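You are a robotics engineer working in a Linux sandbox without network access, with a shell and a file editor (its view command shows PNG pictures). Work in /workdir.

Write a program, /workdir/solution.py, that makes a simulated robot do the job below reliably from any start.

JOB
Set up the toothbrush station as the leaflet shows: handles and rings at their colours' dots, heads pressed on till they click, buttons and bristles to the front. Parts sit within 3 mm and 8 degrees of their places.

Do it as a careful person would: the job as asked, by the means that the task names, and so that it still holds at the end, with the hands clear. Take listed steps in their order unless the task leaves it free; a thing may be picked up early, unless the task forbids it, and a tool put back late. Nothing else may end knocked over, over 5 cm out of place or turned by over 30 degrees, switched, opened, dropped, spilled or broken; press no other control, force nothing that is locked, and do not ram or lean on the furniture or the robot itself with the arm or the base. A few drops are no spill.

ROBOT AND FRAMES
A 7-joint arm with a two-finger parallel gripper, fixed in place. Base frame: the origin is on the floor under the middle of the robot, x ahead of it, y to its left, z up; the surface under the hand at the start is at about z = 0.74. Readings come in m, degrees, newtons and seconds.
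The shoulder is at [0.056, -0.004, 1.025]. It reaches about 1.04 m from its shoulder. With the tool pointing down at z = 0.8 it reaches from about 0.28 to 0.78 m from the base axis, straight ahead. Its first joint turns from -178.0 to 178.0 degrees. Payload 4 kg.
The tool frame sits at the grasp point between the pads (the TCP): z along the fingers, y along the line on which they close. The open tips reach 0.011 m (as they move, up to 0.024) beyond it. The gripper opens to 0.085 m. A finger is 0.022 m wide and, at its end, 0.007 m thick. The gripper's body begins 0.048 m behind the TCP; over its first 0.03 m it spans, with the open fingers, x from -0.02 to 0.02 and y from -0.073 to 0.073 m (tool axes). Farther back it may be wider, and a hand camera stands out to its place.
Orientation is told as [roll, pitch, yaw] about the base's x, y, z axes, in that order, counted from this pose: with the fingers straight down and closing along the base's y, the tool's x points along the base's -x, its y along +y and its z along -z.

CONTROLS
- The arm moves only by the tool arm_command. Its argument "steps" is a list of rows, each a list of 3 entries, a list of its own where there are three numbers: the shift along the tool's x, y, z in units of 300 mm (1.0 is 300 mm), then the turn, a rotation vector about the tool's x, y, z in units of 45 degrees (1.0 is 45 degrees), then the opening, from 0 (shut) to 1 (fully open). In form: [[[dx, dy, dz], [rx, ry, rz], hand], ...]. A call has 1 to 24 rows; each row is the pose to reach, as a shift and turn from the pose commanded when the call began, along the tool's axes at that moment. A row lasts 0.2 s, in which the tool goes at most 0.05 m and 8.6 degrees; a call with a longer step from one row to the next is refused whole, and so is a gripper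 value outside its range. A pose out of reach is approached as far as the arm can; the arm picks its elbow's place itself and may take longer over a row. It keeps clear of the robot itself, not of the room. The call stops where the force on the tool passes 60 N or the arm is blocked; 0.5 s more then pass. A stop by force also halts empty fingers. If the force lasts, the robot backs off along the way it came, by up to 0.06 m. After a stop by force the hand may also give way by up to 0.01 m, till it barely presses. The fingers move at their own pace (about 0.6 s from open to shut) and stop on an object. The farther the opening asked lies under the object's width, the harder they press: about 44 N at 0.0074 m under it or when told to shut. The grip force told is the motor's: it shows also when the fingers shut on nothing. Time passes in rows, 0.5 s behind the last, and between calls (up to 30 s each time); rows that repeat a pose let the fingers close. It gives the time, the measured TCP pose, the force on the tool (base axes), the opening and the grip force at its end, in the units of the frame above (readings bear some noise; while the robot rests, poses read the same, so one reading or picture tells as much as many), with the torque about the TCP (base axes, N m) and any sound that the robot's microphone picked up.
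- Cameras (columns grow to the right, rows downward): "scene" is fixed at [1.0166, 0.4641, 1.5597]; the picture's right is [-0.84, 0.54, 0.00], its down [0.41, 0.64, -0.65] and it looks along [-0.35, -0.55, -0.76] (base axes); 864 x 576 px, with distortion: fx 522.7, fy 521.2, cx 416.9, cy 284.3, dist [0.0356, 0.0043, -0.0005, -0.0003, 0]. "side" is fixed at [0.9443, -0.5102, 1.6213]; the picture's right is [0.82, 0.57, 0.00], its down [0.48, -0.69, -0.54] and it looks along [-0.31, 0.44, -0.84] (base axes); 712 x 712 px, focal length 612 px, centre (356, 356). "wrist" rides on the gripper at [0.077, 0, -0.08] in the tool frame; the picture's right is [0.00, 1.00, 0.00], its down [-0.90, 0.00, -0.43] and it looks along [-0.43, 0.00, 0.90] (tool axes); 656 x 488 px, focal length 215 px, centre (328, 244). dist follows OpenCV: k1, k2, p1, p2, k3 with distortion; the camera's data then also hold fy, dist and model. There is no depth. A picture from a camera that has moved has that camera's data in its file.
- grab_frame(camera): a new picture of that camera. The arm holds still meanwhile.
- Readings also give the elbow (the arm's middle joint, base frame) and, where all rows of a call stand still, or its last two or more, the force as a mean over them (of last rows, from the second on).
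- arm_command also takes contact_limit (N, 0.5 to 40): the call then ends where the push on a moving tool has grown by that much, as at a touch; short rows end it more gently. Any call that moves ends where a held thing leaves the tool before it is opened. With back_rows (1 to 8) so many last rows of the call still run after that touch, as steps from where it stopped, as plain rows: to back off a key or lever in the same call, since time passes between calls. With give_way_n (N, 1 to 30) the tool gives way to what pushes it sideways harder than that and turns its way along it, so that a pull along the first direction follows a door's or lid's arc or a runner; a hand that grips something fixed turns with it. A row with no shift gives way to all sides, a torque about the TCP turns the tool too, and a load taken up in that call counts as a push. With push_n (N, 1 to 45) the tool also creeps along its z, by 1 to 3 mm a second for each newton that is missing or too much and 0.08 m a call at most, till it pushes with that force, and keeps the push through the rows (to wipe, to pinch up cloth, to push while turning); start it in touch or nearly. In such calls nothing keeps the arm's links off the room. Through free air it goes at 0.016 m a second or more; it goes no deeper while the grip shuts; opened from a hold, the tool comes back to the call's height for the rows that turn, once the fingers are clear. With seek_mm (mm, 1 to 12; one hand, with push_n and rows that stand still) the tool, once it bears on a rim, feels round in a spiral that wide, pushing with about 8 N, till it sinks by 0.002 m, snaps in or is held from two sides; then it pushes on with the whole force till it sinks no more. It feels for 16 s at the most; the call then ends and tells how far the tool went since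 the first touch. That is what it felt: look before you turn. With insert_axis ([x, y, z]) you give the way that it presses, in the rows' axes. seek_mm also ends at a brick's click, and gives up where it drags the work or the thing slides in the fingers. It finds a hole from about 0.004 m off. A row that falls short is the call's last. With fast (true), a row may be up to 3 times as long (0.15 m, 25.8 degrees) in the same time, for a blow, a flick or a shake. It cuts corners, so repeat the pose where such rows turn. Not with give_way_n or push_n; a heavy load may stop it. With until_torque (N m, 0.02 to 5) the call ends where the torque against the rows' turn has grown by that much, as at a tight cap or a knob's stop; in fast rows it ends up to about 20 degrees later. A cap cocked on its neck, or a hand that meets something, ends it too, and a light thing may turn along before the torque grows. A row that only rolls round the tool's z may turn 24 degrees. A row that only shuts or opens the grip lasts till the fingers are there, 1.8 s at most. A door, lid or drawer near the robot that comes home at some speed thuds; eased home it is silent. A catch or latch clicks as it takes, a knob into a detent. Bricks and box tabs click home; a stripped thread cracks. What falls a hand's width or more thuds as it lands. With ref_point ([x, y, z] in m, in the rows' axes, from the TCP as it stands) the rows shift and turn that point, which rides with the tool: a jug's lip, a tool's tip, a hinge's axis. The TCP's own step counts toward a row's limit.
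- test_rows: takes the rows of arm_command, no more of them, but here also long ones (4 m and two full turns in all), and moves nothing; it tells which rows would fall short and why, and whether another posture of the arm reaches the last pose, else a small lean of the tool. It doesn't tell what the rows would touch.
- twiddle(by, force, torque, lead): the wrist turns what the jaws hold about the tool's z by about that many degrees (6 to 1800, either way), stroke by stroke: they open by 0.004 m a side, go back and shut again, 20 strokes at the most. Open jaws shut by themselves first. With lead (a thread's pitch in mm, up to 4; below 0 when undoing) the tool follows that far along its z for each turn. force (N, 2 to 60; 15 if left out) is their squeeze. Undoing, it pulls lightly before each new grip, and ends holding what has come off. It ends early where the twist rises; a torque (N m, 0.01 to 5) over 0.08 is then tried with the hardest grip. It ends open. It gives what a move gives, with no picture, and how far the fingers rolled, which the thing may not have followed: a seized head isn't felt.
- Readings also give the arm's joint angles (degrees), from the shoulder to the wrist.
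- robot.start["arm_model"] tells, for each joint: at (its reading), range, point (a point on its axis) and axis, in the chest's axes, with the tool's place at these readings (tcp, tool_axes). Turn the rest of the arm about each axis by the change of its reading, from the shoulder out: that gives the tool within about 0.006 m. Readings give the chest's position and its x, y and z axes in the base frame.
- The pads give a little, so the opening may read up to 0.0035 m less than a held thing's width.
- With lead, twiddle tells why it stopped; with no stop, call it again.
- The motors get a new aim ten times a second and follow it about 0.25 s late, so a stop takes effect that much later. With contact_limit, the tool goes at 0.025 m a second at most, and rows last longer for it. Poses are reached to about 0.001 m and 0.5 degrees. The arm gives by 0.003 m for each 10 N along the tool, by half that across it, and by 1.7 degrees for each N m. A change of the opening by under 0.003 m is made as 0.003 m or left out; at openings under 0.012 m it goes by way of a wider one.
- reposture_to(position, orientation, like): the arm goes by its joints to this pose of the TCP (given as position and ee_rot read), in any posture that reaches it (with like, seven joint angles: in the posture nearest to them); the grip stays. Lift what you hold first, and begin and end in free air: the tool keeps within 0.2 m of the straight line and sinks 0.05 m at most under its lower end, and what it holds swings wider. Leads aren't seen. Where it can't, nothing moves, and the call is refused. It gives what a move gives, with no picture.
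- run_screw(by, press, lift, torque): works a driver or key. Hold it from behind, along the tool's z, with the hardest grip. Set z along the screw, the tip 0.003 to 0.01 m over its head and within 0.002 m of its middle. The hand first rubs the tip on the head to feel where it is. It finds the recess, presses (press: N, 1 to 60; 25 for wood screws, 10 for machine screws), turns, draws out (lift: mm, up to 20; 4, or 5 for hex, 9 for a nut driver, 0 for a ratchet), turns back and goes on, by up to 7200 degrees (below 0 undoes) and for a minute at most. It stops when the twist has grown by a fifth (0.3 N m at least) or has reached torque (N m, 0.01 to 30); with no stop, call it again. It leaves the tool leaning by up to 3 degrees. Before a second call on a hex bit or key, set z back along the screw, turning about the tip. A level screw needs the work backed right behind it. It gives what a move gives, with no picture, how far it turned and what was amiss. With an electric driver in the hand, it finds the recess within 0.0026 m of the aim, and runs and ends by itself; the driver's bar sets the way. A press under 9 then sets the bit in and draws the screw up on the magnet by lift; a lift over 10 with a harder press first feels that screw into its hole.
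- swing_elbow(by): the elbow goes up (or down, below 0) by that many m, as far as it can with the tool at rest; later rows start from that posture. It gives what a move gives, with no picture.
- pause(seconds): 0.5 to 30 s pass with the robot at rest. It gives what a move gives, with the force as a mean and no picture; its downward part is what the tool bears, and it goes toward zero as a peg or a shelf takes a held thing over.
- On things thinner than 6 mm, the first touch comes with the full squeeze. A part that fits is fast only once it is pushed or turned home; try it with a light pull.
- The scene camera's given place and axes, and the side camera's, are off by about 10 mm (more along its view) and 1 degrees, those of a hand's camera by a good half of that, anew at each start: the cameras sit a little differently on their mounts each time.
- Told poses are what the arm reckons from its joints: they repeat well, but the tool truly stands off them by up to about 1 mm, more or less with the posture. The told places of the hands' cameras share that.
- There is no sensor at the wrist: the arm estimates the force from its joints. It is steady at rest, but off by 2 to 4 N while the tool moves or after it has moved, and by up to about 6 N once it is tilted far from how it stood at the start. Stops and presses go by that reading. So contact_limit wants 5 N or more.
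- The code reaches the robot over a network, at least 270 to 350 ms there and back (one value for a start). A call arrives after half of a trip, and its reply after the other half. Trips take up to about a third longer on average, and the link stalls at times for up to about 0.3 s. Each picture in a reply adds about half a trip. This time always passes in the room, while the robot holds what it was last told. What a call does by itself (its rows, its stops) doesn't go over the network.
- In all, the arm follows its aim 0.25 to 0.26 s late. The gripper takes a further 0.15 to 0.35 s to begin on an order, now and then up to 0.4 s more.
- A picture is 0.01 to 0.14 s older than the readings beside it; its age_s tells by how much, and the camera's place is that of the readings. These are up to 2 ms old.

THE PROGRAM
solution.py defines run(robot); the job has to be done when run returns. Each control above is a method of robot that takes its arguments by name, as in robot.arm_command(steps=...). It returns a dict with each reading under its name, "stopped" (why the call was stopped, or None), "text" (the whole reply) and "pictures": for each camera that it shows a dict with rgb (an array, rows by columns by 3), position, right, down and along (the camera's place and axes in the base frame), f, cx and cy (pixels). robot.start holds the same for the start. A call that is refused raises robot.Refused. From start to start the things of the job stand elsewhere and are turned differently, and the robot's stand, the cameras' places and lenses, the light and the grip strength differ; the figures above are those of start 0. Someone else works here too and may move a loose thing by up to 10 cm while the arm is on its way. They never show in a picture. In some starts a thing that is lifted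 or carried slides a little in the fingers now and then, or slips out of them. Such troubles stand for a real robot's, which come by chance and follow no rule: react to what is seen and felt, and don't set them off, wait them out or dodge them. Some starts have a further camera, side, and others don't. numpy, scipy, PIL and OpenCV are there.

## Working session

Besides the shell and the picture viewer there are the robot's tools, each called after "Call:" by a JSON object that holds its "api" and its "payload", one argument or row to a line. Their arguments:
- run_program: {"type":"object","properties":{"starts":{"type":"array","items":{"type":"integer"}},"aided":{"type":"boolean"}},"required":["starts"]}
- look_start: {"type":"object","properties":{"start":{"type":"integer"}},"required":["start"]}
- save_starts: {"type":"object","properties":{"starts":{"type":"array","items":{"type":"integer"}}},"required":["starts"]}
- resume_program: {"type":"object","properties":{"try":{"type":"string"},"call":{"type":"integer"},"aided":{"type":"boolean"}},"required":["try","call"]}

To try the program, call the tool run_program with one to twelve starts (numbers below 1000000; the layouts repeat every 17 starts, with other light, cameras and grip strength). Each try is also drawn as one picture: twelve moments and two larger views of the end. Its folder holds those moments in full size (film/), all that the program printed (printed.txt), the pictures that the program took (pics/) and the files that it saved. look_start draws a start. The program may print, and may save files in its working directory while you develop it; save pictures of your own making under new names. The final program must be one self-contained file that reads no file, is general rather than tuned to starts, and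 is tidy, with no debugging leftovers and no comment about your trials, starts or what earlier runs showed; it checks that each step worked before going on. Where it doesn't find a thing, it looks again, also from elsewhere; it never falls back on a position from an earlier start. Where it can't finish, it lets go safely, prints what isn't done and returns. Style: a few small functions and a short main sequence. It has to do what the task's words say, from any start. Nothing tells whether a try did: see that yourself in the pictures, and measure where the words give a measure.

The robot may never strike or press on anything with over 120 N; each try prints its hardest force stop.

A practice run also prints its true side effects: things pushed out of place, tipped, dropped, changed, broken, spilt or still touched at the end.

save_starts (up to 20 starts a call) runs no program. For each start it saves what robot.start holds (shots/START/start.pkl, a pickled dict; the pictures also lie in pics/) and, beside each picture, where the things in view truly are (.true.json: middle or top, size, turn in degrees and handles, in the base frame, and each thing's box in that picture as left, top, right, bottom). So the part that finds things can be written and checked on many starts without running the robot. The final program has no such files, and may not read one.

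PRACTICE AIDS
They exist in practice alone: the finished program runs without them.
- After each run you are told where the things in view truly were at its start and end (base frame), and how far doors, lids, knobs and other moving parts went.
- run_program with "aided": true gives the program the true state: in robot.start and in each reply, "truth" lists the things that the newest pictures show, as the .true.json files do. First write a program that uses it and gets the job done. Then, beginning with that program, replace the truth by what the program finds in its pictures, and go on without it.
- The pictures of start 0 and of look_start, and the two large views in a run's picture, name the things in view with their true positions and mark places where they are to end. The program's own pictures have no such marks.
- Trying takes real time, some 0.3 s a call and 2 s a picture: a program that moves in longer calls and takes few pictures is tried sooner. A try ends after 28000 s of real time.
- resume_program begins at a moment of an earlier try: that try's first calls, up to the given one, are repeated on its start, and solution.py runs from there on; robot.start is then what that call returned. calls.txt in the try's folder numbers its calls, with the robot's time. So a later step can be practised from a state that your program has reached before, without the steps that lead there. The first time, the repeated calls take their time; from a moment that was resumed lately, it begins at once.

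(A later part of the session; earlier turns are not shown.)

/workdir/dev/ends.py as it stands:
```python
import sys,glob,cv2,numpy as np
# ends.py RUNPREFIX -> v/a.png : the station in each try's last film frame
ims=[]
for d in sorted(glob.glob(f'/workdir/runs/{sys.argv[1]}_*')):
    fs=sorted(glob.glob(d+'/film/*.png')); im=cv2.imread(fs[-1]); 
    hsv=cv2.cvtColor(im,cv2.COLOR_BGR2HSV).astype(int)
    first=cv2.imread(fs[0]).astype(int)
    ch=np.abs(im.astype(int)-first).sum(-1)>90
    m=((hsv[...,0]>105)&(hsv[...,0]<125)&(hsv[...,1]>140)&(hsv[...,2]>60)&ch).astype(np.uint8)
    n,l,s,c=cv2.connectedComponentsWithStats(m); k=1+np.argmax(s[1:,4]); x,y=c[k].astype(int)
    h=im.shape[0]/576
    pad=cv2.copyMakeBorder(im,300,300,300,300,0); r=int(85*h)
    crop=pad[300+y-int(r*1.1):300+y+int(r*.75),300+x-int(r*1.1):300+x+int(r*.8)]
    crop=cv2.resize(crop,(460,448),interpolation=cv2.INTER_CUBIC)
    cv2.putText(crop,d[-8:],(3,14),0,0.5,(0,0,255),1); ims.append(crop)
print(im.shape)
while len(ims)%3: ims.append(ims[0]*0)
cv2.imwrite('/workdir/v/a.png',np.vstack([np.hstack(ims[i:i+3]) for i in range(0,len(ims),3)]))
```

Call:
{"api": "run_program", "payload": {
  "starts": [600,601,602,603,604,605,606,607,608]
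}}

```text
start 600: the program ran to its end; ended at 861 s after 532 calls; force stops 0; side effects: none; picture: runs/039_start600/film.png
truly, at the start (base frame, m): drip cup middle [0.69, -0.428, 0.766], turned -9.0 degrees; teal brush handle middle [0.51, -0.333, 0.829], turned 90.0 degrees; teal marker ring middle [0.655, 0.173, 0.752], turned 90.0 degrees; drip cup middle [0.664, -0.326, 0.766], turned -38.0 degrees; pink brush handle middle [0.51, -0.461, 0.829], turned 90.0 degrees; pink marker ring middle [0.655, 0.301, 0.752], turned 90.0 degrees; drip cup middle [0.59, -0.341, 0.766], turned -169.0 degrees; blue brush handle middle [0.51, -0.269, 0.829], turned 90.0 degrees; blue marker ring middle [0.655, 0.109, 0.752], turned 90.0 degrees; drip cup middle [0.678, -0.26, 0.766], turned -133.0 degrees; yellow brush handle middle [0.51, -0.397, 0.829], turned 90.0 degrees; yellow marker ring middle [0.635, 0.223, 0.752], turned -95.0 degrees; mint toothpaste tube middle [0.53, 0.313, 0.811], turned -137.0 degrees; sand timer middle [0.489, 0.188, 0.79], turned -53.0 degrees; brush head middle [0.577, 0.109, 0.784], turned 90.0 degrees; brush head middle [0.577, 0.173, 0.784], turned 90.0 degrees
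truly, at the end (base frame, m): drip cup middle [0.543, 0.003, 0.764], turned 63.0 degrees; teal brush handle middle [0.543, -0.164, 0.831], turned 90.0 degrees; teal marker ring middle [0.543, -0.164, 0.889], turned 51.0 degrees; drip cup middle [0.542, -0.052, 0.764], turned -48.0 degrees; pink brush handle middle [0.542, -0.108, 0.831], turned 89.0 degrees; pink marker ring middle [0.542, -0.107, 0.889], turned 51.0 degrees; drip cup middle [0.543, -0.164, 0.764], turned -159.0 degrees; blue brush handle middle [0.541, -0.052, 0.831], turned 91.0 degrees; blue marker ring middle [0.542, -0.051, 0.889], turned 69.0 degrees; drip cup middle [0.543, -0.108, 0.764], turned -152.0 degrees; yellow brush handle middle [0.543, 0.003, 0.831], turned 91.0 degrees; yellow marker ring middle [0.543, 0.003, 0.889], turned -112.0 degrees; mint toothpaste tube middle [0.604, -0.136, 0.809], turned 90.0 degrees; sand timer middle [0.605, -0.024, 0.788], turned -73.0 degrees; brush head middle [0.545, -0.164, 0.93], turned 90.0 degrees; brush head middle [0.544, -0.108, 0.93], turned 90.0 degrees
The toothbrush station is set up.

start 601: the program ran to its end; ended at 897 s after 556 calls; force stops 0; side effects: none; picture: runs/039_start601/film.png
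truly, at the start (base frame, m): drip cup middle [0.647, -0.458, 0.766], turned 69.0 degrees; teal brush handle middle [0.56, -0.333, 0.829], turned 90.0 degrees; teal marker ring middle [0.705, 0.173, 0.752], turned 90.0 degrees; drip cup middle [0.638, -0.263, 0.766], turned -70.0 degrees; pink brush handle middle [0.56, -0.461, 0.829], turned 90.0 degrees; pink marker ring middle [0.705, 0.301, 0.752], turned 90.0 degrees; drip cup middle [0.657, -0.332, 0.766], turned 41.0 degrees; blue brush handle middle [0.56, -0.269, 0.829], turned 90.0 degrees; blue marker ring middle [0.705, 0.109, 0.752], turned 90.0 degrees; drip cup middle [0.722, -0.265, 0.766], turned 49.0 degrees; yellow brush handle middle [0.56, -0.397, 0.829], turned 90.0 degrees; yellow marker ring middle [0.705, 0.237, 0.752], turned 90.0 degrees; mint toothpaste tube middle [0.549, 0.196, 0.811], turned -154.0 degrees; sand timer middle [0.536, 0.104, 0.79], turned -117.0 degrees; brush head middle [0.627, 0.109, 0.784], turned 90.0 degrees; brush head middle [0.627, 0.173, 0.784], turned 90.0 degrees
truly, at the end (base frame, m): drip cup middle [0.592, 0.004, 0.764], turned 150.0 degrees; teal brush handle middle [0.592, -0.164, 0.831], turned 90.0 degrees; teal marker ring middle [0.592, -0.164, 0.889], turned 59.0 degrees; drip cup middle [0.593, -0.164, 0.764], turned -70.0 degrees; pink brush handle middle [0.592, -0.108, 0.831], turned 89.0 degrees; pink marker ring middle [0.592, -0.108, 0.889], turned 60.0 degrees; drip cup middle [0.593, -0.108, 0.764], turned 32.0 degrees; blue brush handle middle [0.593, -0.052, 0.831], turned 90.0 degrees; blue marker ring middle [0.593, -0.052, 0.889], turned 69.0 degrees; drip cup middle [0.593, -0.052, 0.764], turned 29.0 degrees; yellow brush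 handle middle [0.591, 0.004, 0.831], turned 90.0 degrees; yellow marker ring middle [0.591, 0.004, 0.889], turned 70.0 degrees; mint toothpaste tube middle [0.654, -0.136, 0.809], turned 90.0 degrees; sand timer middle [0.655, -0.023, 0.788], turned -127.0 degrees; brush head middle [0.595, -0.164, 0.93], turned 90.0 degrees; brush head middle [0.594, -0.108, 0.93], turned 89.0 degrees
The toothbrush station is set up.

start 602: the program ran to its end; ended at 880 s after 548 calls; force stops 0; side effects: none; picture: runs/039_start602/film.png
truly, at the start (base frame, m): drip cup middle [0.642, -0.394, 0.766], turned 176.0 degrees; teal brush handle middle [0.581, -0.277, 0.829], turned 94.0 degrees; teal marker ring middle [0.711, 0.214, 0.752], turned 87.0 degrees; drip cup middle [0.704, -0.286, 0.766], turned -160.0 degrees; pink brush handle middle [0.589, -0.405, 0.829], turned 94.0 degrees; pink marker ring middle [0.717, 0.342, 0.752], turned 87.0 degrees; drip cup middle [0.636, -0.331, 0.766], turned 6.0 degrees; blue brush handle middle [0.577, -0.213, 0.829], turned 94.0 degrees; blue marker ring middle [0.708, 0.15, 0.752], turned 87.0 degrees; drip cup middle [0.717, -0.213, 0.766], turned 111.0 degrees; yellow brush handle middle [0.585, -0.341, 0.829], turned 94.0 degrees; yellow marker ring middle [0.699, 0.273, 0.752], turned 104.0 degrees; mint toothpaste tube middle [0.568, 0.237, 0.811], turned 129.0 degrees; sand timer middle [0.553, 0.153, 0.79], turned -66.0 degrees; brush head middle [0.63, 0.154, 0.784], turned 87.0 degrees; brush head middle [0.633, 0.218, 0.784], turned 87.0 degrees
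truly, at the end (base frame, m): drip cup middle [0.592, 0.054, 0.764], turned -114.0 degrees; teal brush handle middle [0.594, -0.114, 0.831], turned 89.0 degrees; teal marker ring middle [0.594, -0.113, 0.889], turned 60.0 degrees; drip cup middle [0.593, -0.058, 0.764], turned 179.0 degrees; pink brush handle middle [0.592, -0.058, 0.831], turned 89.0 degrees; pink marker ring middle [0.592, -0.058, 0.889], turned 47.0 degrees; drip cup middle [0.593, -0.001, 0.764], turned 77.0 degrees; blue brush handle middle [0.592, -0.001, 0.831], turned 90.0 degrees; blue marker ring middle [0.592, -0.001, 0.889], turned 76.0 degrees; drip cup middle [0.593, -0.114, 0.764], turned 121.0 degrees; yellow brush handle middle [0.592, 0.054, 0.831], turned 90.0 degrees; yellow marker ring middle [0.592, 0.054, 0.889], turned 88.0 degrees; mint toothpaste tube middle [0.655, -0.086, 0.809], turned 90.0 degrees; sand timer middle [0.654, 0.026, 0.788], turned -86.0 degrees; brush head middle [0.596, -0.114, 0.93], turned 90.0 degrees; brush head middle [0.595, -0.058, 0.93], turned 90.0 degrees
The toothbrush station is set up.

start 603: the program ran to its end; ended at 959 s after 581 calls; force stops 0; side effects: none; picture: runs/039_start603/film.png
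truly, at the start (base frame, m): drip cup middle [0.645, -0.396, 0.766], turned 12.0 degrees; teal brush handle middle [0.56, -0.283, 0.829], turned 90.0 degrees; teal marker ring middle [0.696, 0.204, 0.752], turned -24.0 degrees; drip cup middle [0.61, -0.338, 0.766], turned 90.0 degrees; pink brush handle middle [0.56, -0.411, 0.829], turned 90.0 degrees; pink marker ring middle [0.715, 0.348, 0.752], turned 90.0 degrees; drip cup middle [0.726, -0.34, 0.766], turned -99.0 degrees; blue brush handle middle [0.56, -0.219, 0.829], turned 90.0 degrees; blue marker ring middle [0.717, 0.156, 0.752], turned 90.0 degrees; drip cup middle [0.725, -0.213, 0.766], turned 30.0 degrees; yellow brush handle middle [0.56, -0.347, 0.829], turned 90.0 degrees; yellow marker ring middle [0.701, 0.28, 0.752], turned -169.0 degrees; mint toothpaste tube middle [0.583, 0.354, 0.811], turned -11.0 degrees; sand timer middle [0.532, 0.326, 0.79], turned -12.0 degrees; brush head middle [0.639, 0.155, 0.784], turned 90.0 degrees; brush head middle [0.639, 0.219, 0.784], turned 90.0 degrees
truly, at the end (base frame, m): drip cup middle [0.593, -0.057, 0.764], turned 1.0 degrees; teal brush handle middle [0.592, -0.113, 0.831], turned 90.0 degrees; teal marker ring middle [0.593, -0.113, 0.889], turned -53.0 degrees; drip cup middle [0.593, 0.054, 0.764], turned 100.0 degrees; pink brush handle middle [0.593, -0.057, 0.831], turned 90.0 degrees; pink marker ring middle [0.592, -0.057, 0.889], turned 52.0 degrees; drip cup middle [0.592, -0.003, 0.764], turned -43.0 degrees; blue brush handle middle [0.591, -0.003, 0.831], turned 91.0 degrees; blue marker ring middle [0.592, -0.003, 0.889], turned 80.0 degrees; drip cup middle [0.593, -0.114, 0.764], turned 40.0 degrees; yellow brush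 handle middle [0.592, 0.054, 0.831], turned 92.0 degrees; yellow marker ring middle [0.592, 0.054, 0.889], turned -177.0 degrees; mint toothpaste tube middle [0.653, -0.086, 0.809], turned -91.0 degrees; sand timer middle [0.654, 0.026, 0.788], turned -43.0 degrees; brush head middle [0.595, -0.113, 0.93], turned 90.0 degrees; brush head middle [0.595, -0.057, 0.93], turned 90.0 degrees
Setback with the cup: the fingers are empty.
The toothbrush station is set up.

start 604: the program ran to its end; ended at 911 s after 554 calls; force stops 0; side effects: none; picture: runs/039_start604/film.png
truly, at the start (base frame, m): drip cup middle [0.635, -0.261, 0.766], turned 90.0 degrees; teal brush handle middle [0.51, -0.133, 0.829], turned 90.0 degrees; teal marker ring middle [0.647, 0.393, 0.752], turned -163.0 degrees; drip cup middle [0.596, -0.182, 0.766], turned -87.0 degrees; pink brush handle middle [0.51, -0.261, 0.829], turned 90.0 degrees; pink marker ring middle [0.655, 0.501, 0.752], turned 90.0 degrees; drip cup middle [0.672, -0.103, 0.766], turned -115.0 degrees; blue brush handle middle [0.51, -0.069, 0.829], turned 90.0 degrees; blue marker ring middle [0.636, 0.316, 0.752], turned -102.0 degrees; drip cup middle [0.687, -0.255, 0.766], turned -93.0 degrees; yellow brush handle middle [0.51, -0.197, 0.829], turned 90.0 degrees; yellow marker ring middle [0.64, 0.44, 0.752], turned -87.0 degrees; mint toothpaste tube middle [0.509, 0.409, 0.811], turned -23.0 degrees; sand timer middle [0.495, 0.455, 0.79], turned 90.0 degrees; brush head middle [0.577, 0.309, 0.784], turned 90.0 degrees; brush head middle [0.577, 0.373, 0.784], turned 90.0 degrees
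truly, at the end (base frame, m): drip cup middle [0.543, 0.149, 0.764], turned 149.0 degrees; teal brush handle middle [0.542, 0.035, 0.831], turned 89.0 degrees; teal marker ring middle [0.542, 0.035, 0.889], turned 115.0 degrees; drip cup middle [0.542, 0.092, 0.764], turned -27.0 degrees; pink brush handle middle [0.541, 0.092, 0.831], turned 90.0 degrees; pink marker ring middle [0.542, 0.092, 0.889], turned 59.0 degrees; drip cup middle [0.542, 0.036, 0.764], turned -105.0 degrees; blue brush handle middle [0.543, 0.149, 0.831], turned 89.0 degrees; blue marker ring middle [0.543, 0.149, 0.889], turned -84.0 degrees; drip cup middle [0.543, 0.204, 0.764], turned -34.0 degrees; yellow brush handle middle [0.543, 0.205, 0.831], turned 90.0 degrees; yellow marker ring middle [0.543, 0.204, 0.889], turned -79.0 degrees; mint toothpaste tube middle [0.603, 0.064, 0.809], turned 90.0 degrees; sand timer middle [0.604, 0.177, 0.788], turned 30.0 degrees; brush head middle [0.544, 0.035, 0.93], turned 89.0 degrees; brush head middle [0.544, 0.092, 0.93], turned 91.0 degrees
The toothbrush station is set up.

start 605: the program ran to its end; ended at 881 s after 541 calls; force stops 0; side effects: none; picture: runs/039_start605/film.png
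truly, at the start (base frame, m): drip cup middle [0.671, -0.206, 0.766], turned 150.0 degrees; teal brush handle middle [0.56, -0.283, 0.829], turned 90.0 degrees; teal marker ring middle [0.709, 0.234, 0.752], turned 89.0 degrees; drip cup middle [0.733, -0.338, 0.766], turned -96.0 degrees; pink brush handle middle [0.56, -0.411, 0.829], turned 90.0 degrees; pink marker ring middle [0.712, 0.362, 0.752], turned 89.0 degrees; drip cup middle [0.621, -0.362, 0.766], turned 117.0 degrees; blue brush handle middle [0.56, -0.219, 0.829], turned 90.0 degrees; blue marker ring middle [0.708, 0.17, 0.752], turned 89.0 degrees; drip cup middle [0.614, -0.294, 0.766], turned -114.0 degrees; yellow brush handle middle [0.56, -0.347, 0.829], turned 90.0 degrees; yellow marker ring middle [0.71, 0.298, 0.752], turned 89.0 degrees; mint toothpaste tube middle [0.573, 0.247, 0.811], turned -65.0 degrees; sand timer middle [0.565, 0.351, 0.79], turned -78.0 degrees; brush head middle [0.63, 0.172, 0.784], turned 89.0 degrees; brush head middle [0.632, 0.236, 0.784], turned 89.0 degrees
truly, at the end (base frame, m): drip cup middle [0.593, -0.114, 0.764], turned 159.0 degrees; teal brush handle middle [0.592, -0.114, 0.831], turned 90.0 degrees; teal marker ring middle [0.592, -0.114, 0.889], turned 60.0 degrees; drip cup middle [0.593, 0.053, 0.764], turned -27.0 degrees; pink brush handle middle [0.592, -0.058, 0.831], turned 90.0 degrees; pink marker ring middle [0.591, -0.059, 0.889], turned 50.0 degrees; drip cup middle [0.592, -0.058, 0.764], turned 47.0 degrees; blue brush handle middle [0.591, -0.003, 0.831], turned 90.0 degrees; blue marker ring middle [0.591, -0.003, 0.889], turned 78.0 degrees; drip cup middle [0.592, -0.003, 0.764], turned 177.0 degrees; yellow brush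 handle middle [0.592, 0.053, 0.831], turned 91.0 degrees; yellow marker ring middle [0.592, 0.052, 0.889], turned 80.0 degrees; mint toothpaste tube middle [0.655, -0.086, 0.809], turned 90.0 degrees; sand timer middle [0.654, 0.026, 0.788], turned -108.0 degrees; brush head middle [0.594, -0.114, 0.93], turned 90.0 degrees; brush head middle [0.594, -0.058, 0.93], turned 90.0 degrees
The toothbrush station is set up.

start 606: the program ran to its end; ended at 910 s after 549 calls; force stops 0; side effects: none; picture: runs/039_start606/film.png
truly, at the start (base frame, m): drip cup middle [0.596, -0.259, 0.766], turned -95.0 degrees; teal brush handle middle [0.547, -0.322, 0.829], turned 90.0 degrees; teal marker ring middle [0.657, 0.179, 0.752], turned 165.0 degrees; drip cup middle [0.671, -0.387, 0.766], turned 90.0 degrees; pink brush handle middle [0.546, -0.45, 0.829], turned 90.0 degrees; pink marker ring middle [0.661, 0.289, 0.752], turned 89.0 degrees; drip cup middle [0.604, -0.422, 0.766], turned 6.0 degrees; blue brush handle middle [0.547, -0.258, 0.829], turned 90.0 degrees; blue marker ring middle [0.659, 0.097, 0.752], turned 89.0 degrees; drip cup middle [0.619, -0.369, 0.766], turned 170.0 degrees; yellow brush handle middle [0.546, -0.386, 0.829], turned 90.0 degrees; yellow marker ring middle [0.661, 0.225, 0.752], turned 89.0 degrees; mint toothpaste tube middle [0.521, 0.167, 0.811], turned 84.0 degrees; sand timer middle [0.524, 0.22, 0.79], turned 139.0 degrees; brush head middle [0.582, 0.097, 0.784], turned 89.0 degrees; brush head middle [0.582, 0.161, 0.784], turned 89.0 degrees
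truly, at the end (base frame, m): drip cup middle [0.543, -0.052, 0.764], turned -134.0 degrees; teal brush handle middle [0.543, -0.164, 0.831], turned 90.0 degrees; teal marker ring middle [0.543, -0.163, 0.889], turned 64.0 degrees; drip cup middle [0.543, -0.108, 0.764], turned 79.0 degrees; pink brush handle middle [0.542, -0.108, 0.831], turned 89.0 degrees; pink marker ring middle [0.542, -0.108, 0.889], turned 49.0 degrees; drip cup middle [0.543, 0.003, 0.764], turned -24.0 degrees; blue brush handle middle [0.542, -0.052, 0.831], turned 91.0 degrees; blue marker ring middle [0.542, -0.052, 0.889], turned 68.0 degrees; drip cup middle [0.543, -0.164, 0.764], turned 112.0 degrees; yellow brush handle middle [0.542, 0.003, 0.831], turned 91.0 degrees; yellow marker ring middle [0.542, 0.003, 0.889], turned 72.0 degrees; mint toothpaste tube middle [0.604, -0.135, 0.809], turned -90.0 degrees; sand timer middle [0.604, -0.024, 0.788], turned 79.0 degrees; brush head middle [0.545, -0.164, 0.93], turned 90.0 degrees; brush head middle [0.545, -0.108, 0.93], turned 89.0 degrees
The toothbrush station is set up.

start 607: the program ran to its end; ended at 913 s after 554 calls; force stops 0; side effects: none; picture: runs/039_start607/film.png
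truly, at the start (base frame, m): drip cup middle [0.233, -0.65, 0.766], turned 30.0 degrees; teal brush handle middle [0.267, -0.525, 0.829], turned 45.0 degrees; teal marker ring middle [0.727, -0.27, 0.752], turned 45.0 degrees; drip cup middle [0.318, -0.701, 0.766], turned -133.0 degrees; pink brush handle middle [0.176, -0.616, 0.829], turned 45.0 degrees; pink marker ring middle [0.817, -0.179, 0.752], turned 45.0 degrees; drip cup middle [0.384, -0.628, 0.766], turned 147.0 degrees; blue brush handle middle [0.312, -0.48, 0.829], turned 45.0 degrees; blue marker ring middle [0.661, -0.309, 0.752], turned -104.0 degrees; drip cup middle [0.432, -0.599, 0.766], turned -49.0 degrees; yellow brush handle middle [0.222, -0.571, 0.829], turned 45.0 degrees; yellow marker ring middle [0.755, -0.229, 0.752], turned 149.0 degrees; mint toothpaste tube middle [0.638, -0.14, 0.811], turned -50.0 degrees; sand timer middle [0.722, -0.112, 0.79], turned -152.0 degrees; brush head middle [0.627, -0.26, 0.784], turned 45.0 degrees; brush head middle [0.672, -0.215, 0.784], turned 45.0 degrees
truly, at the end (base frame, m): drip cup middle [0.41, -0.429, 0.764], turned 50.0 degrees; teal brush handle middle [0.409, -0.428, 0.831], turned 44.0 degrees; teal marker ring middle [0.408, -0.428, 0.889], turned 17.0 degrees; drip cup middle [0.528, -0.311, 0.764], turned -55.0 degrees; pink brush handle middle [0.45, -0.39, 0.831], turned 48.0 degrees; pink marker ring middle [0.45, -0.391, 0.889], turned 32.0 degrees; drip cup middle [0.45, -0.39, 0.764], turned -108.0 degrees; blue brush handle middle [0.487, -0.35, 0.831], turned 46.0 degrees; blue marker ring middle [0.486, -0.35, 0.889], turned -113.0 degrees; drip cup middle [0.488, -0.35, 0.764], turned 1.0 degrees; yellow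 brush handle middle [0.528, -0.31, 0.831], turned 47.0 degrees; yellow marker ring middle [0.528, -0.311, 0.889], turned 117.0 degrees; mint toothpaste tube middle [0.473, -0.452, 0.809], turned -135.0 degrees; sand timer middle [0.552, -0.373, 0.788], turned 168.0 degrees; brush head middle [0.411, -0.43, 0.93], turned 45.0 degrees; brush head middle [0.451, -0.392, 0.93], turned 45.0 degrees
The toothbrush station is set up.

start 608: the program ran to its end; ended at 959 s after 580 calls; force stops 0; side effects: none; picture: runs/039_start608/film.png
truly, at the start (base frame, m): drip cup middle [0.688, -0.443, 0.766], turned -95.0 degrees; teal brush handle middle [0.529, -0.325, 0.829], turned 88.0 degrees; teal marker ring middle [0.662, 0.182, 0.752], turned 90.0 degrees; drip cup middle [0.577, -0.334, 0.766], turned 84.0 degrees; pink brush handle middle [0.524, -0.453, 0.829], turned 88.0 degrees; pink marker ring middle [0.645, 0.307, 0.752], turned 102.0 degrees; drip cup middle [0.586, -0.393, 0.766], turned -40.0 degrees; blue brush handle middle [0.531, -0.261, 0.829], turned 88.0 degrees; blue marker ring middle [0.647, 0.136, 0.752], turned -123.0 degrees; drip cup middle [0.685, -0.289, 0.766], turned -19.0 degrees; yellow brush handle middle [0.526, -0.389, 0.829], turned 88.0 degrees; yellow marker ring middle [0.662, 0.246, 0.752], turned 90.0 degrees; mint toothpaste tube middle [0.502, 0.165, 0.811], turned 90.0 degrees; sand timer middle [0.506, 0.107, 0.79], turned 88.0 degrees; brush head middle [0.584, 0.118, 0.784], turned 90.0 degrees; brush head middle [0.584, 0.182, 0.784], turned 90.0 degrees
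truly, at the end (base frame, m): drip cup middle [0.542, 0.004, 0.764], turned -15.0 degrees; teal brush handle middle [0.542, -0.163, 0.831], turned 90.0 degrees; teal marker ring middle [0.542, -0.164, 0.889], turned 53.0 degrees; drip cup middle [0.542, -0.053, 0.764], turned -156.0 degrees; pink brush handle middle [0.542, -0.107, 0.831], turned 90.0 degrees; pink marker ring middle [0.542, -0.107, 0.889], turned 62.0 degrees; drip cup middle [0.543, -0.107, 0.764], turned -10.0 degrees; blue brush handle middle [0.542, -0.053, 0.831], turned 90.0 degrees; blue marker ring middle [0.542, -0.053, 0.889], turned -114.0 degrees; drip cup middle [0.543, -0.164, 0.764], turned -19.0 degrees; yellow brush handle middle [0.542, 0.004, 0.831], turned 90.0 degrees; yellow marker ring middle [0.542, 0.004, 0.889], turned 70.0 degrees; mint toothpaste tube middle [0.604, -0.136, 0.809], turned -91.0 degrees; sand timer middle [0.604, -0.024, 0.788], turned 28.0 degrees; brush head middle [0.544, -0.164, 0.93], turned 89.0 degrees; brush head middle [0.545, -0.107, 0.93], turned 90.0 degrees
Setback with the cup: things are not where they were seen.
The toothbrush station is set up.
```

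```bash
cd /workdir && python3 dev/ends.py 039; cat dev/stats.py | head -30; ls runs/039_start607 runs/039_start607/film
```

```text
(400, 640, 3)
import re,glob,numpy as np,collections,sys
sh=collections.defaultdict(list); push=[]; press=[]; first=collections.Counter(); 
for f in sorted(glob.glob('runs/0*/log.txt')):
    if int(f[5:8])<int(sys.argv[1]): continue
    cur=None; last=None; n=0
    for l in open(f):
        m=re.match(r'c(\d+) p(\d+) +(\w+) ?(.*)',l)
        if not m: continue
        c,p,k,r=m.groups(); arr=[np.array(a.split(),float) for a in re.findall(r'\[([-0-9. ]+)\]',r)]
        if k=='plan' and len(arr)>1: cur=re.search(r'cup|handle|ring|head|timer|tube|$',r).group(0); n=0; put=arr[1]
        if k=='held':
            s=float(r.split(']')[2].split()[0]); sh[cur].append(s); n+=1; first[cur,n]+=1
            if s<0.52: print(f[5:18],c,p,cur,s,arr[0],arr[1])
        if k=='push': last=arr[0][2]
        if k=='press': press.append((int(r.split()[0]),last,arr[0][2]-put[2],'snap' in r))
for k,v in sh.items(): print(k,len(v),np.percentile(v,[0,1,5,25,50]).round(2))
print(sorted(first.items(),key=str))
P=np.array(press,float)
for F in (20,27,34,40):
    for ok in (1,0):
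        q=P[(P[:,0]==F)&(P[:,3]==ok)]
        if len(q): print(F,ok,len(q),'push end',np.percentile(q[:,1],[0,5,50,95,100]).round(1),'press end',np.percentile(q[:,2],[0,5,50,95,100]).round(1))
runs/039_start607:
calls.txt
film
film.png
pics
printed.txt
solution.py

runs/039_start607/film:
00_0s.png
01_33s.png
02_68s.png
03_125s.png
04_175s.png
05_220s.png
06_307s.png
07_383s.png
08_534s.png
09_659s.png
10_855s.png
11_913s.png
```

View /workdir/v/a.png

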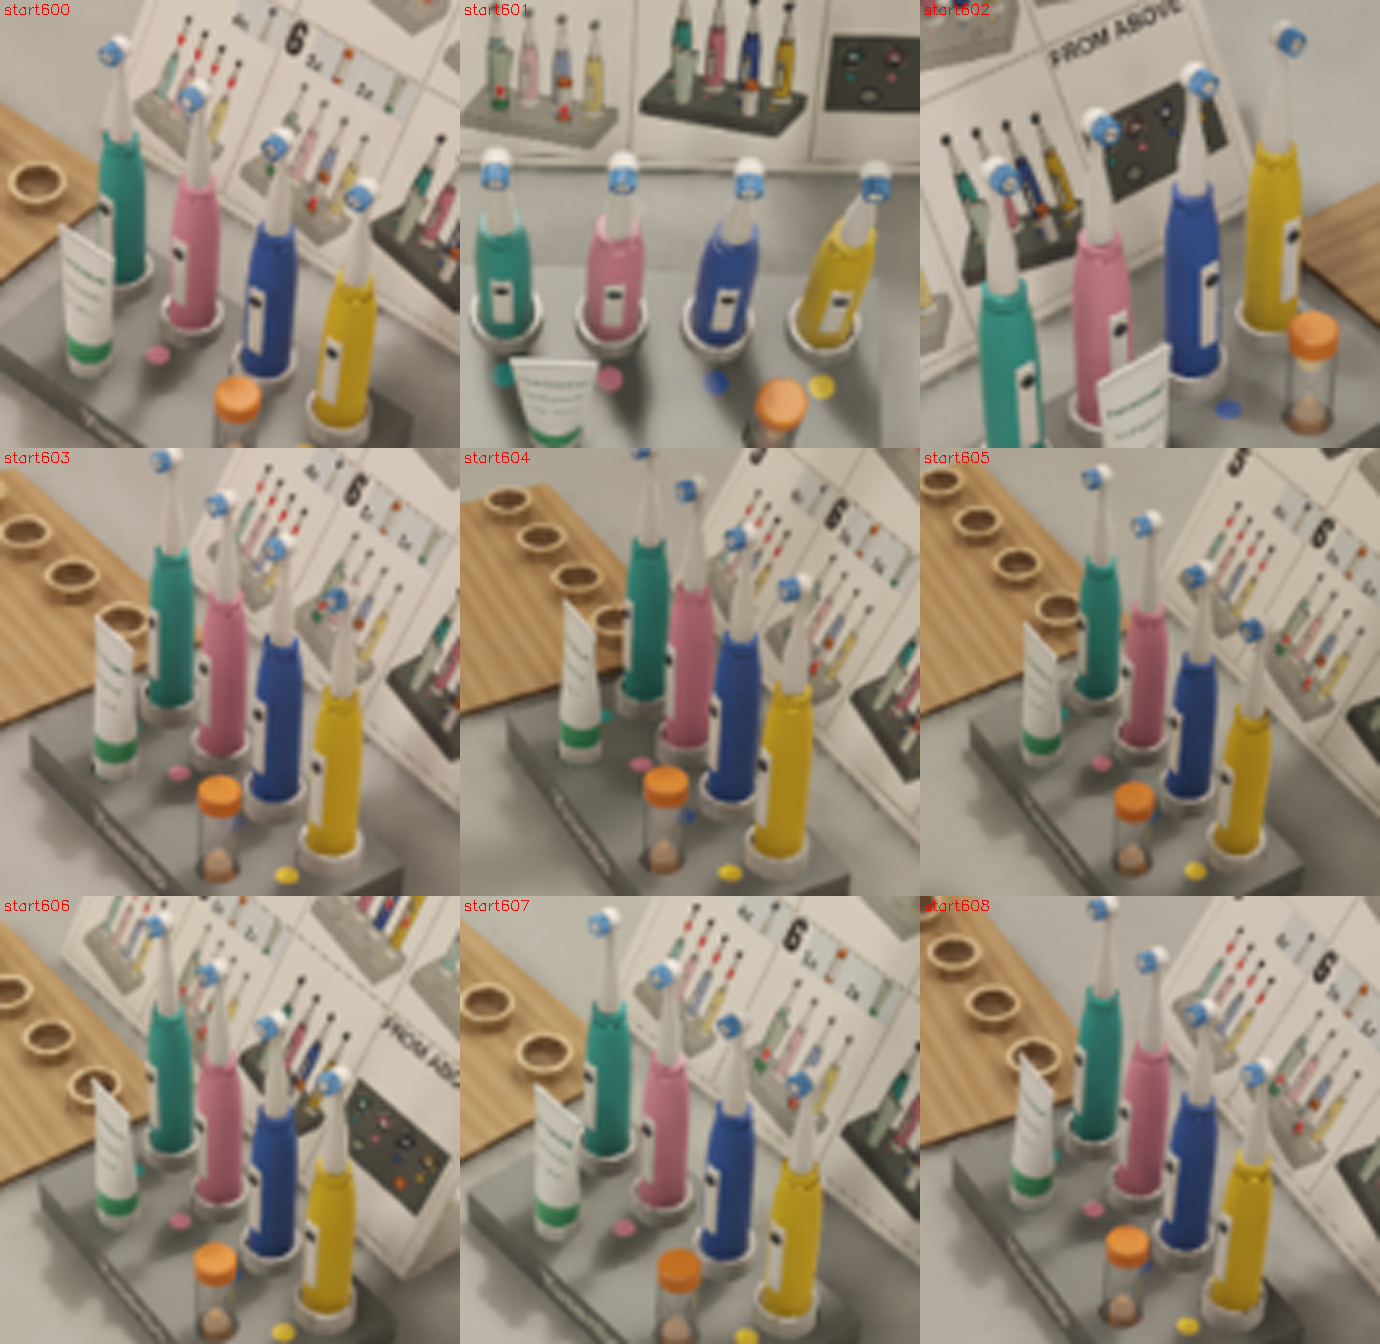

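Call:
{"api": "run_program", "payload": {
  "starts": [609,610,611,612,613,614,615,616]
}}

```text
start 609: the program ran to its end; ended at 873 s after 538 calls; force stops 0; side effects: none; picture: runs/040_start609/film.png
truly, at the start (base frame, m): drip cup middle [0.622, -0.306, 0.766], turned -1.0 degrees; teal brush handle middle [0.56, -0.233, 0.829], turned 90.0 degrees; teal marker ring middle [0.705, 0.273, 0.752], turned 90.0 degrees; drip cup middle [0.731, -0.355, 0.766], turned 9.0 degrees; pink brush handle middle [0.56, -0.361, 0.829], turned 90.0 degrees; pink marker ring middle [0.721, 0.413, 0.752], turned 162.0 degrees; drip cup middle [0.622, -0.167, 0.766], turned 93.0 degrees; blue brush handle middle [0.56, -0.169, 0.829], turned 90.0 degrees; blue marker ring middle [0.705, 0.209, 0.752], turned 90.0 degrees; drip cup middle [0.727, -0.195, 0.766], turned -12.0 degrees; yellow brush handle middle [0.56, -0.297, 0.829], turned 90.0 degrees; yellow marker ring middle [0.705, 0.337, 0.752], turned 90.0 degrees; mint toothpaste tube middle [0.562, 0.292, 0.811], turned 120.0 degrees; sand timer middle [0.545, 0.355, 0.79], turned 90.0 degrees; brush head middle [0.627, 0.209, 0.784], turned 90.0 degrees; brush head middle [0.627, 0.273, 0.784], turned 90.0 degrees
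truly, at the end (base frame, m): drip cup middle [0.594, 0.048, 0.764], turned 9.0 degrees; teal brush handle middle [0.593, -0.063, 0.831], turned 90.0 degrees; teal marker ring middle [0.593, -0.062, 0.889], turned 60.0 degrees; drip cup middle [0.593, 0.104, 0.764], turned 80.0 degrees; pink brush handle middle [0.591, -0.008, 0.831], turned 90.0 degrees; pink marker ring middle [0.592, -0.007, 0.889], turned 133.0 degrees; drip cup middle [0.593, -0.063, 0.764], turned 122.0 degrees; blue brush handle middle [0.593, 0.048, 0.831], turned 90.0 degrees; blue marker ring middle [0.593, 0.048, 0.889], turned 81.0 degrees; drip cup middle [0.592, -0.008, 0.764], turned -31.0 degrees; yellow brush handle middle [0.592, 0.104, 0.831], turned 90.0 degrees; yellow marker ring middle [0.592, 0.104, 0.889], turned 71.0 degrees; mint toothpaste tube middle [0.654, -0.036, 0.809], turned -91.0 degrees; sand timer middle [0.654, 0.077, 0.788], turned 60.0 degrees; brush head middle [0.596, -0.062, 0.93], turned 90.0 degrees; brush head middle [0.594, -0.008, 0.93], turned 90.0 degrees
The toothbrush station is set up.

start 610: the program ran to its end; ended at 926 s after 552 calls; force stops 0; side effects: none; picture: runs/040_start610/film.png
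truly, at the start (base frame, m): drip cup middle [0.729, -0.448, 0.766], turned 28.0 degrees; teal brush handle middle [0.585, -0.32, 0.829], turned 81.0 degrees; teal marker ring middle [0.718, 0.174, 0.752], turned 92.0 degrees; drip cup middle [0.704, -0.359, 0.766], turned 24.0 degrees; pink brush handle middle [0.564, -0.446, 0.829], turned 81.0 degrees; pink marker ring middle [0.713, 0.302, 0.752], turned 92.0 degrees; drip cup middle [0.632, -0.361, 0.766], turned -88.0 degrees; blue brush handle middle [0.595, -0.257, 0.829], turned 81.0 degrees; blue marker ring middle [0.703, 0.13, 0.752], turned -159.0 degrees; drip cup middle [0.719, -0.277, 0.766], turned 81.0 degrees; yellow brush handle middle [0.575, -0.383, 0.829], turned 81.0 degrees; yellow marker ring middle [0.716, 0.238, 0.752], turned 92.0 degrees; mint toothpaste tube middle [0.588, 0.107, 0.811], turned 27.0 degrees; sand timer middle [0.576, 0.22, 0.79], turned 160.0 degrees; brush head middle [0.643, 0.108, 0.784], turned 92.0 degrees; brush head middle [0.64, 0.171, 0.784], turned 92.0 degrees
truly, at the end (base frame, m): drip cup middle [0.592, -0.052, 0.764], turned 18.0 degrees; teal brush handle middle [0.593, -0.165, 0.831], turned 90.0 degrees; teal marker ring middle [0.593, -0.165, 0.889], turned 61.0 degrees; drip cup middle [0.594, -0.108, 0.764], turned 13.0 degrees; pink brush handle middle [0.593, -0.108, 0.831], turned 90.0 degrees; pink marker ring middle [0.593, -0.108, 0.889], turned 61.0 degrees; drip cup middle [0.594, 0.004, 0.764], turned -37.0 degrees; blue brush handle middle [0.591, -0.052, 0.831], turned 91.0 degrees; blue marker ring middle [0.591, -0.052, 0.889], turned -150.0 degrees; drip cup middle [0.593, -0.164, 0.764], turned 80.0 degrees; yellow brush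 handle middle [0.593, 0.003, 0.831], turned 90.0 degrees; yellow marker ring middle [0.593, 0.003, 0.889], turned 73.0 degrees; mint toothpaste tube middle [0.655, -0.135, 0.809], turned -90.0 degrees; sand timer middle [0.655, -0.024, 0.788], turned 141.0 degrees; brush head middle [0.596, -0.165, 0.93], turned 89.0 degrees; brush head middle [0.595, -0.108, 0.93], turned 90.0 degrees
The toothbrush station is set up.

start 611: the program ran to its end; ended at 949 s after 588 calls; force stops 0; side effects: none; picture: runs/040_start611/film.png
truly, at the start (base frame, m): drip cup middle [0.685, -0.361, 0.766], turned 90.0 degrees; teal brush handle middle [0.56, -0.233, 0.829], turned 90.0 degrees; teal marker ring middle [0.71, 0.26, 0.752], turned 90.0 degrees; drip cup middle [0.627, -0.366, 0.766], turned 78.0 degrees; pink brush handle middle [0.56, -0.361, 0.829], turned 90.0 degrees; pink marker ring middle [0.711, 0.388, 0.752], turned 90.0 degrees; drip cup middle [0.625, -0.156, 0.766], turned -18.0 degrees; blue brush handle middle [0.56, -0.169, 0.829], turned 90.0 degrees; blue marker ring middle [0.71, 0.196, 0.752], turned 90.0 degrees; drip cup middle [0.732, -0.303, 0.766], turned 24.0 degrees; yellow brush handle middle [0.56, -0.297, 0.829], turned 90.0 degrees; yellow marker ring middle [0.717, 0.311, 0.752], turned 23.0 degrees; mint toothpaste tube middle [0.529, 0.322, 0.811], turned 173.0 degrees; sand timer middle [0.583, 0.354, 0.79], turned 9.0 degrees; brush head middle [0.632, 0.196, 0.784], turned 90.0 degrees; brush head middle [0.632, 0.26, 0.784], turned 90.0 degrees
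truly, at the end (base frame, m): drip cup middle [0.594, 0.048, 0.764], turned 172.0 degrees; teal brush handle middle [0.592, -0.064, 0.831], turned 90.0 degrees; teal marker ring middle [0.592, -0.064, 0.889], turned 61.0 degrees; drip cup middle [0.593, -0.007, 0.764], turned 76.0 degrees; pink brush handle middle [0.593, -0.007, 0.831], turned 90.0 degrees; pink marker ring middle [0.593, -0.007, 0.889], turned 70.0 degrees; drip cup middle [0.593, -0.064, 0.764], turned -7.0 degrees; blue brush handle middle [0.594, 0.048, 0.831], turned 90.0 degrees; blue marker ring middle [0.594, 0.048, 0.889], turned 81.0 degrees; drip cup middle [0.593, 0.104, 0.764], turned 84.0 degrees; yellow brush handle middle [0.592, 0.104, 0.831], turned 90.0 degrees; yellow marker ring middle [0.593, 0.103, 0.889], turned 64.0 degrees; mint toothpaste tube middle [0.653, -0.036, 0.809], turned 89.0 degrees; sand timer middle [0.654, 0.076, 0.788], turned -21.0 degrees; brush head middle [0.595, -0.064, 0.93], turned 90.0 degrees; brush head middle [0.595, -0.007, 0.93], turned 90.0 degrees
Setback with the cup: the arm stopped on its way (stopped in row 6: the held thing left the tool; the commanded pose is now the measured one).
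The toothbrush station is set up.

start 612: the program ran to its end; ended at 1476 s after 775 calls; force stops 1, the hardest at 60 N; side effects: none; picture: runs/040_start612/film.png
truly, at the start (base frame, m): drip cup middle [0.633, -0.423, 0.766], turned -92.0 degrees; teal brush handle middle [0.582, -0.278, 0.829], turned 85.0 degrees; teal marker ring middle [0.705, 0.223, 0.752], turned 90.0 degrees; drip cup middle [0.692, -0.413, 0.766], turned 24.0 degrees; pink brush handle middle [0.571, -0.405, 0.829], turned 85.0 degrees; pink marker ring middle [0.705, 0.351, 0.752], turned 90.0 degrees; drip cup middle [0.659, -0.276, 0.766], turned -177.0 degrees; blue brush handle middle [0.587, -0.214, 0.829], turned 85.0 degrees; blue marker ring middle [0.705, 0.159, 0.752], turned 90.0 degrees; drip cup middle [0.665, -0.351, 0.766], turned -8.0 degrees; yellow brush handle middle [0.577, -0.342, 0.829], turned 85.0 degrees; yellow marker ring middle [0.712, 0.3, 0.752], turned -65.0 degrees; mint toothpaste tube middle [0.562, 0.174, 0.811], turned 128.0 degrees; sand timer middle [0.572, 0.321, 0.79], turned 134.0 degrees; brush head middle [0.627, 0.159, 0.784], turned 90.0 degrees; brush head middle [0.627, 0.223, 0.784], turned 90.0 degrees
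truly, at the end (base frame, m): drip cup middle [0.593, 0.054, 0.764], turned 9.0 degrees; teal brush handle middle [0.592, -0.114, 0.831], turned 90.0 degrees; teal marker ring middle [0.592, -0.114, 0.889], turned 61.0 degrees; drip cup middle [0.593, -0.002, 0.764], turned 95.0 degrees; pink brush handle middle [0.593, -0.057, 0.831], turned 90.0 degrees; pink marker ring middle [0.593, -0.058, 0.889], turned 80.0 degrees; drip cup middle [0.593, -0.114, 0.764], turned -167.0 degrees; blue brush handle middle [0.592, -0.002, 0.831], turned 89.0 degrees; blue marker ring middle [0.593, -0.002, 0.889], turned 75.0 degrees; drip cup middle [0.593, -0.057, 0.764], turned -17.0 degrees; yellow brush handle middle [0.592, 0.054, 0.831], turned 91.0 degrees; yellow marker ring middle [0.592, 0.053, 0.889], turned -86.0 degrees; mint toothpaste tube middle [0.655, -0.085, 0.809], turned 89.0 degrees; sand timer middle [0.654, 0.026, 0.788], turned 104.0 degrees; brush head middle [0.594, -0.114, 0.93], turned 90.0 degrees; brush head middle [0.596, -0.058, 0.93], turned 89.0 degrees
Setback with the blue handle: the fingers are empty.
The toothbrush station is set up.

start 613: the program ran to its end; ended at 901 s after 549 calls; force stops 0; side effects: none; picture: runs/040_start613/film.png
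truly, at the start (base frame, m): drip cup middle [0.603, -0.42, 0.766], turned -172.0 degrees; teal brush handle middle [0.51, -0.283, 0.829], turned 90.0 degrees; teal marker ring middle [0.655, 0.223, 0.752], turned 90.0 degrees; drip cup middle [0.689, -0.41, 0.766], turned 90.0 degrees; pink brush handle middle [0.51, -0.411, 0.829], turned 90.0 degrees; pink marker ring middle [0.655, 0.351, 0.752], turned 90.0 degrees; drip cup middle [0.64, -0.213, 0.766], turned 19.0 degrees; blue brush handle middle [0.51, -0.219, 0.829], turned 90.0 degrees; blue marker ring middle [0.655, 0.159, 0.752], turned 90.0 degrees; drip cup middle [0.578, -0.353, 0.766], turned -83.0 degrees; yellow brush handle middle [0.51, -0.347, 0.829], turned 90.0 degrees; yellow marker ring middle [0.655, 0.287, 0.752], turned 90.0 degrees; mint toothpaste tube middle [0.471, 0.276, 0.811], turned 27.0 degrees; sand timer middle [0.535, 0.286, 0.79], turned 107.0 degrees; brush head middle [0.577, 0.159, 0.784], turned 90.0 degrees; brush head middle [0.577, 0.223, 0.784], turned 90.0 degrees
truly, at the end (base frame, m): drip cup middle [0.543, -0.002, 0.764], turned -172.0 degrees; teal brush handle middle [0.543, -0.113, 0.831], turned 90.0 degrees; teal marker ring middle [0.543, -0.113, 0.889], turned 61.0 degrees; drip cup middle [0.542, 0.053, 0.764], turned 160.0 degrees; pink brush handle middle [0.541, -0.058, 0.831], turned 90.0 degrees; pink marker ring middle [0.541, -0.058, 0.889], turned 53.0 degrees; drip cup middle [0.543, -0.113, 0.764], turned 29.0 degrees; blue brush handle middle [0.542, -0.002, 0.831], turned 91.0 degrees; blue marker ring middle [0.542, -0.002, 0.889], turned 77.0 degrees; drip cup middle [0.542, -0.058, 0.764], turned -93.0 degrees; yellow brush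 handle middle [0.542, 0.054, 0.831], turned 91.0 degrees; yellow marker ring middle [0.542, 0.054, 0.889], turned 76.0 degrees; mint toothpaste tube middle [0.604, -0.087, 0.809], turned -90.0 degrees; sand timer middle [0.603, 0.026, 0.788], turned 76.0 degrees; brush head middle [0.545, -0.113, 0.93], turned 90.0 degrees; brush head middle [0.544, -0.058, 0.93], turned 90.0 degrees
The toothbrush station is set up.

start 614: the program ran to its end; ended at 1075 s after 646 calls; force stops 0; side effects: none; picture: runs/040_start614/film.png
truly, at the start (base frame, m): drip cup middle [0.64, -0.362, 0.766], turned -41.0 degrees; teal brush handle middle [0.564, -0.273, 0.829], turned 91.0 degrees; teal marker ring middle [0.716, 0.24, 0.752], turned 110.0 degrees; drip cup middle [0.618, -0.296, 0.766], turned 98.0 degrees; pink brush handle middle [0.566, -0.401, 0.829], turned 91.0 degrees; pink marker ring middle [0.705, 0.351, 0.752], turned 90.0 degrees; drip cup middle [0.622, -0.221, 0.766], turned -29.0 degrees; blue brush handle middle [0.562, -0.209, 0.829], turned 91.0 degrees; blue marker ring middle [0.705, 0.159, 0.752], turned 90.0 degrees; drip cup middle [0.726, -0.207, 0.766], turned -139.0 degrees; yellow brush handle middle [0.565, -0.337, 0.829], turned 91.0 degrees; yellow marker ring middle [0.705, 0.287, 0.752], turned 90.0 degrees; mint toothpaste tube middle [0.585, 0.252, 0.811], turned -92.0 degrees; sand timer middle [0.571, 0.324, 0.79], turned -149.0 degrees; brush head middle [0.627, 0.159, 0.784], turned 90.0 degrees; brush head middle [0.627, 0.223, 0.784], turned 90.0 degrees
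truly, at the end (base frame, m): drip cup middle [0.593, -0.002, 0.764], turned -46.0 degrees; teal brush handle middle [0.593, -0.114, 0.831], turned 89.0 degrees; teal marker ring middle [0.593, -0.115, 0.889], turned 66.0 degrees; drip cup middle [0.594, 0.054, 0.764], turned 116.0 degrees; pink brush handle middle [0.593, -0.058, 0.831], turned 89.0 degrees; pink marker ring middle [0.593, -0.058, 0.889], turned 52.0 degrees; drip cup middle [0.593, -0.114, 0.764], turned -69.0 degrees; blue brush handle middle [0.593, -0.002, 0.831], turned 90.0 degrees; blue marker ring middle [0.593, -0.002, 0.889], turned 49.0 degrees; drip cup middle [0.594, -0.057, 0.764], turned -143.0 degrees; yellow brush handle middle [0.593, 0.054, 0.831], turned 90.0 degrees; yellow marker ring middle [0.594, 0.055, 0.889], turned 80.0 degrees; mint toothpaste tube middle [0.654, -0.085, 0.809], turned 90.0 degrees; sand timer middle [0.654, 0.026, 0.788], turned 170.0 degrees; brush head middle [0.595, -0.114, 0.93], turned 91.0 degrees; brush head middle [0.595, -0.058, 0.93], turned 90.0 degrees
Setback with the cup: things are not where they were seen.
Setback with the timer: the fingers are empty.
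The toothbrush station is set up.

start 615: the program ran to its end; ended at 910 s after 544 calls; force stops 0; side effects: none; picture: runs/040_start615/film.png
truly, at the start (base frame, m): drip cup middle [0.628, -0.231, 0.766], turned -178.0 degrees; teal brush handle middle [0.569, -0.24, 0.829], turned 94.0 degrees; teal marker ring middle [0.738, 0.264, 0.752], turned -49.0 degrees; drip cup middle [0.7, -0.271, 0.766], turned -27.0 degrees; pink brush handle middle [0.577, -0.368, 0.829], turned 94.0 degrees; pink marker ring middle [0.71, 0.403, 0.752], turned 93.0 degrees; drip cup middle [0.668, -0.354, 0.766], turned -30.0 degrees; blue brush handle middle [0.565, -0.177, 0.829], turned 94.0 degrees; blue marker ring middle [0.722, 0.211, 0.752], turned 93.0 degrees; drip cup middle [0.722, -0.158, 0.766], turned -162.0 degrees; yellow brush handle middle [0.573, -0.304, 0.829], turned 94.0 degrees; yellow marker ring middle [0.714, 0.339, 0.752], turned 93.0 degrees; mint toothpaste tube middle [0.575, 0.387, 0.811], turned -105.0 degrees; sand timer middle [0.572, 0.31, 0.79], turned 175.0 degrees; brush head middle [0.644, 0.207, 0.784], turned 93.0 degrees; brush head middle [0.64, 0.27, 0.784], turned 93.0 degrees
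truly, at the end (base frame, m): drip cup middle [0.593, -0.064, 0.764], turned -158.0 degrees; teal brush handle middle [0.593, -0.063, 0.831], turned 90.0 degrees; teal marker ring middle [0.593, -0.064, 0.889], turned -58.0 degrees; drip cup middle [0.593, 0.048, 0.764], turned 32.0 degrees; pink brush handle middle [0.592, -0.007, 0.831], turned 91.0 degrees; pink marker ring middle [0.591, -0.007, 0.889], turned 65.0 degrees; drip cup middle [0.592, 0.104, 0.764], turned 40.0 degrees; blue brush handle middle [0.594, 0.048, 0.831], turned 92.0 degrees; blue marker ring middle [0.594, 0.048, 0.889], turned 83.0 degrees; drip cup middle [0.592, -0.007, 0.764], turned 167.0 degrees; yellow brush handle middle [0.591, 0.103, 0.831], turned 91.0 degrees; yellow marker ring middle [0.591, 0.103, 0.889], turned 76.0 degrees; mint toothpaste tube middle [0.654, -0.035, 0.809], turned 90.0 degrees; sand timer middle [0.654, 0.076, 0.788], turned 155.0 degrees; brush head middle [0.595, -0.063, 0.93], turned 90.0 degrees; brush head middle [0.594, -0.007, 0.93], turned 90.0 degrees
The toothbrush station is set up.

start 616: the program ran to its end; ended at 927 s after 559 calls; force stops 0; side effects: none; picture: runs/040_start616/film.png
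truly, at the start (base frame, m): drip cup middle [0.642, -0.31, 0.766], turned 91.0 degrees; teal brush handle middle [0.514, -0.185, 0.829], turned 91.0 degrees; teal marker ring middle [0.655, 0.323, 0.752], turned 90.0 degrees; drip cup middle [0.576, -0.298, 0.766], turned 109.0 degrees; pink brush handle middle [0.517, -0.313, 0.829], turned 91.0 degrees; pink marker ring middle [0.655, 0.451, 0.752], turned 90.0 degrees; drip cup middle [0.639, -0.182, 0.766], turned 91.0 degrees; blue brush handle middle [0.513, -0.121, 0.829], turned 91.0 degrees; blue marker ring middle [0.655, 0.259, 0.752], turned 90.0 degrees; drip cup middle [0.571, -0.118, 0.766], turned 121.0 degrees; yellow brush handle middle [0.516, -0.249, 0.829], turned 91.0 degrees; yellow marker ring middle [0.655, 0.387, 0.752], turned 90.0 degrees; mint toothpaste tube middle [0.53, 0.307, 0.811], turned -39.0 degrees; sand timer middle [0.47, 0.324, 0.79], turned 108.0 degrees; brush head middle [0.577, 0.259, 0.784], turned 90.0 degrees; brush head middle [0.577, 0.323, 0.784], turned 90.0 degrees
truly, at the end (base frame, m): drip cup middle [0.544, 0.042, 0.764], turned 162.0 degrees; teal brush handle middle [0.541, -0.014, 0.831], turned 91.0 degrees; teal marker ring middle [0.542, -0.015, 0.889], turned 60.0 degrees; drip cup middle [0.542, -0.014, 0.764], turned 139.0 degrees; pink brush handle middle [0.544, 0.043, 0.831], turned 89.0 degrees; pink marker ring middle [0.544, 0.042, 0.889], turned 90.0 degrees; drip cup middle [0.543, 0.098, 0.764], turned 151.0 degrees; blue brush handle middle [0.544, 0.099, 0.831], turned 90.0 degrees; blue marker ring middle [0.544, 0.099, 0.889], turned 81.0 degrees; drip cup middle [0.543, 0.154, 0.764], turned -159.0 degrees; yellow brush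 handle middle [0.543, 0.155, 0.831], turned 90.0 degrees; yellow marker ring middle [0.544, 0.155, 0.889], turned 82.0 degrees; mint toothpaste tube middle [0.605, 0.014, 0.809], turned 89.0 degrees; sand timer middle [0.604, 0.126, 0.788], turned 78.0 degrees; brush head middle [0.544, -0.014, 0.93], turned 90.0 degrees; brush head middle [0.546, 0.043, 0.93], turned 90.0 degrees
The toothbrush station is set up.
```

```bash
cd /workdir && python3 dev/ends.py 040; head -3 runs/040_start612/calls.txt; grep -v "arm_command$\|grab_frame$" runs/040_start612/calls.txt | cut -c1-200; ls runs/040_start612/film
```

```text
(400, 640, 3)
1 1.7 s arm_command
2 3.4 s arm_command
3 11.5 s reposture_to
3 11.5 s reposture_to
236 409.1 s pause
240 417.0 s reposture_to
303 566.6 s pause
306 574.1 s reposture_to
368 724.1 s pause
371 731.3 s reposture_to
442 902.3 s pause
445 912.1 s reposture_to
773 1471.8 s pause
00_0s.png
01_41s.png
02_77s.png
03_153s.png
04_214s.png
05_296s.png
06_371s.png
07_550s.png
08_862s.png
09_1087s.png
10_1271s.png
11_1476s.png
```

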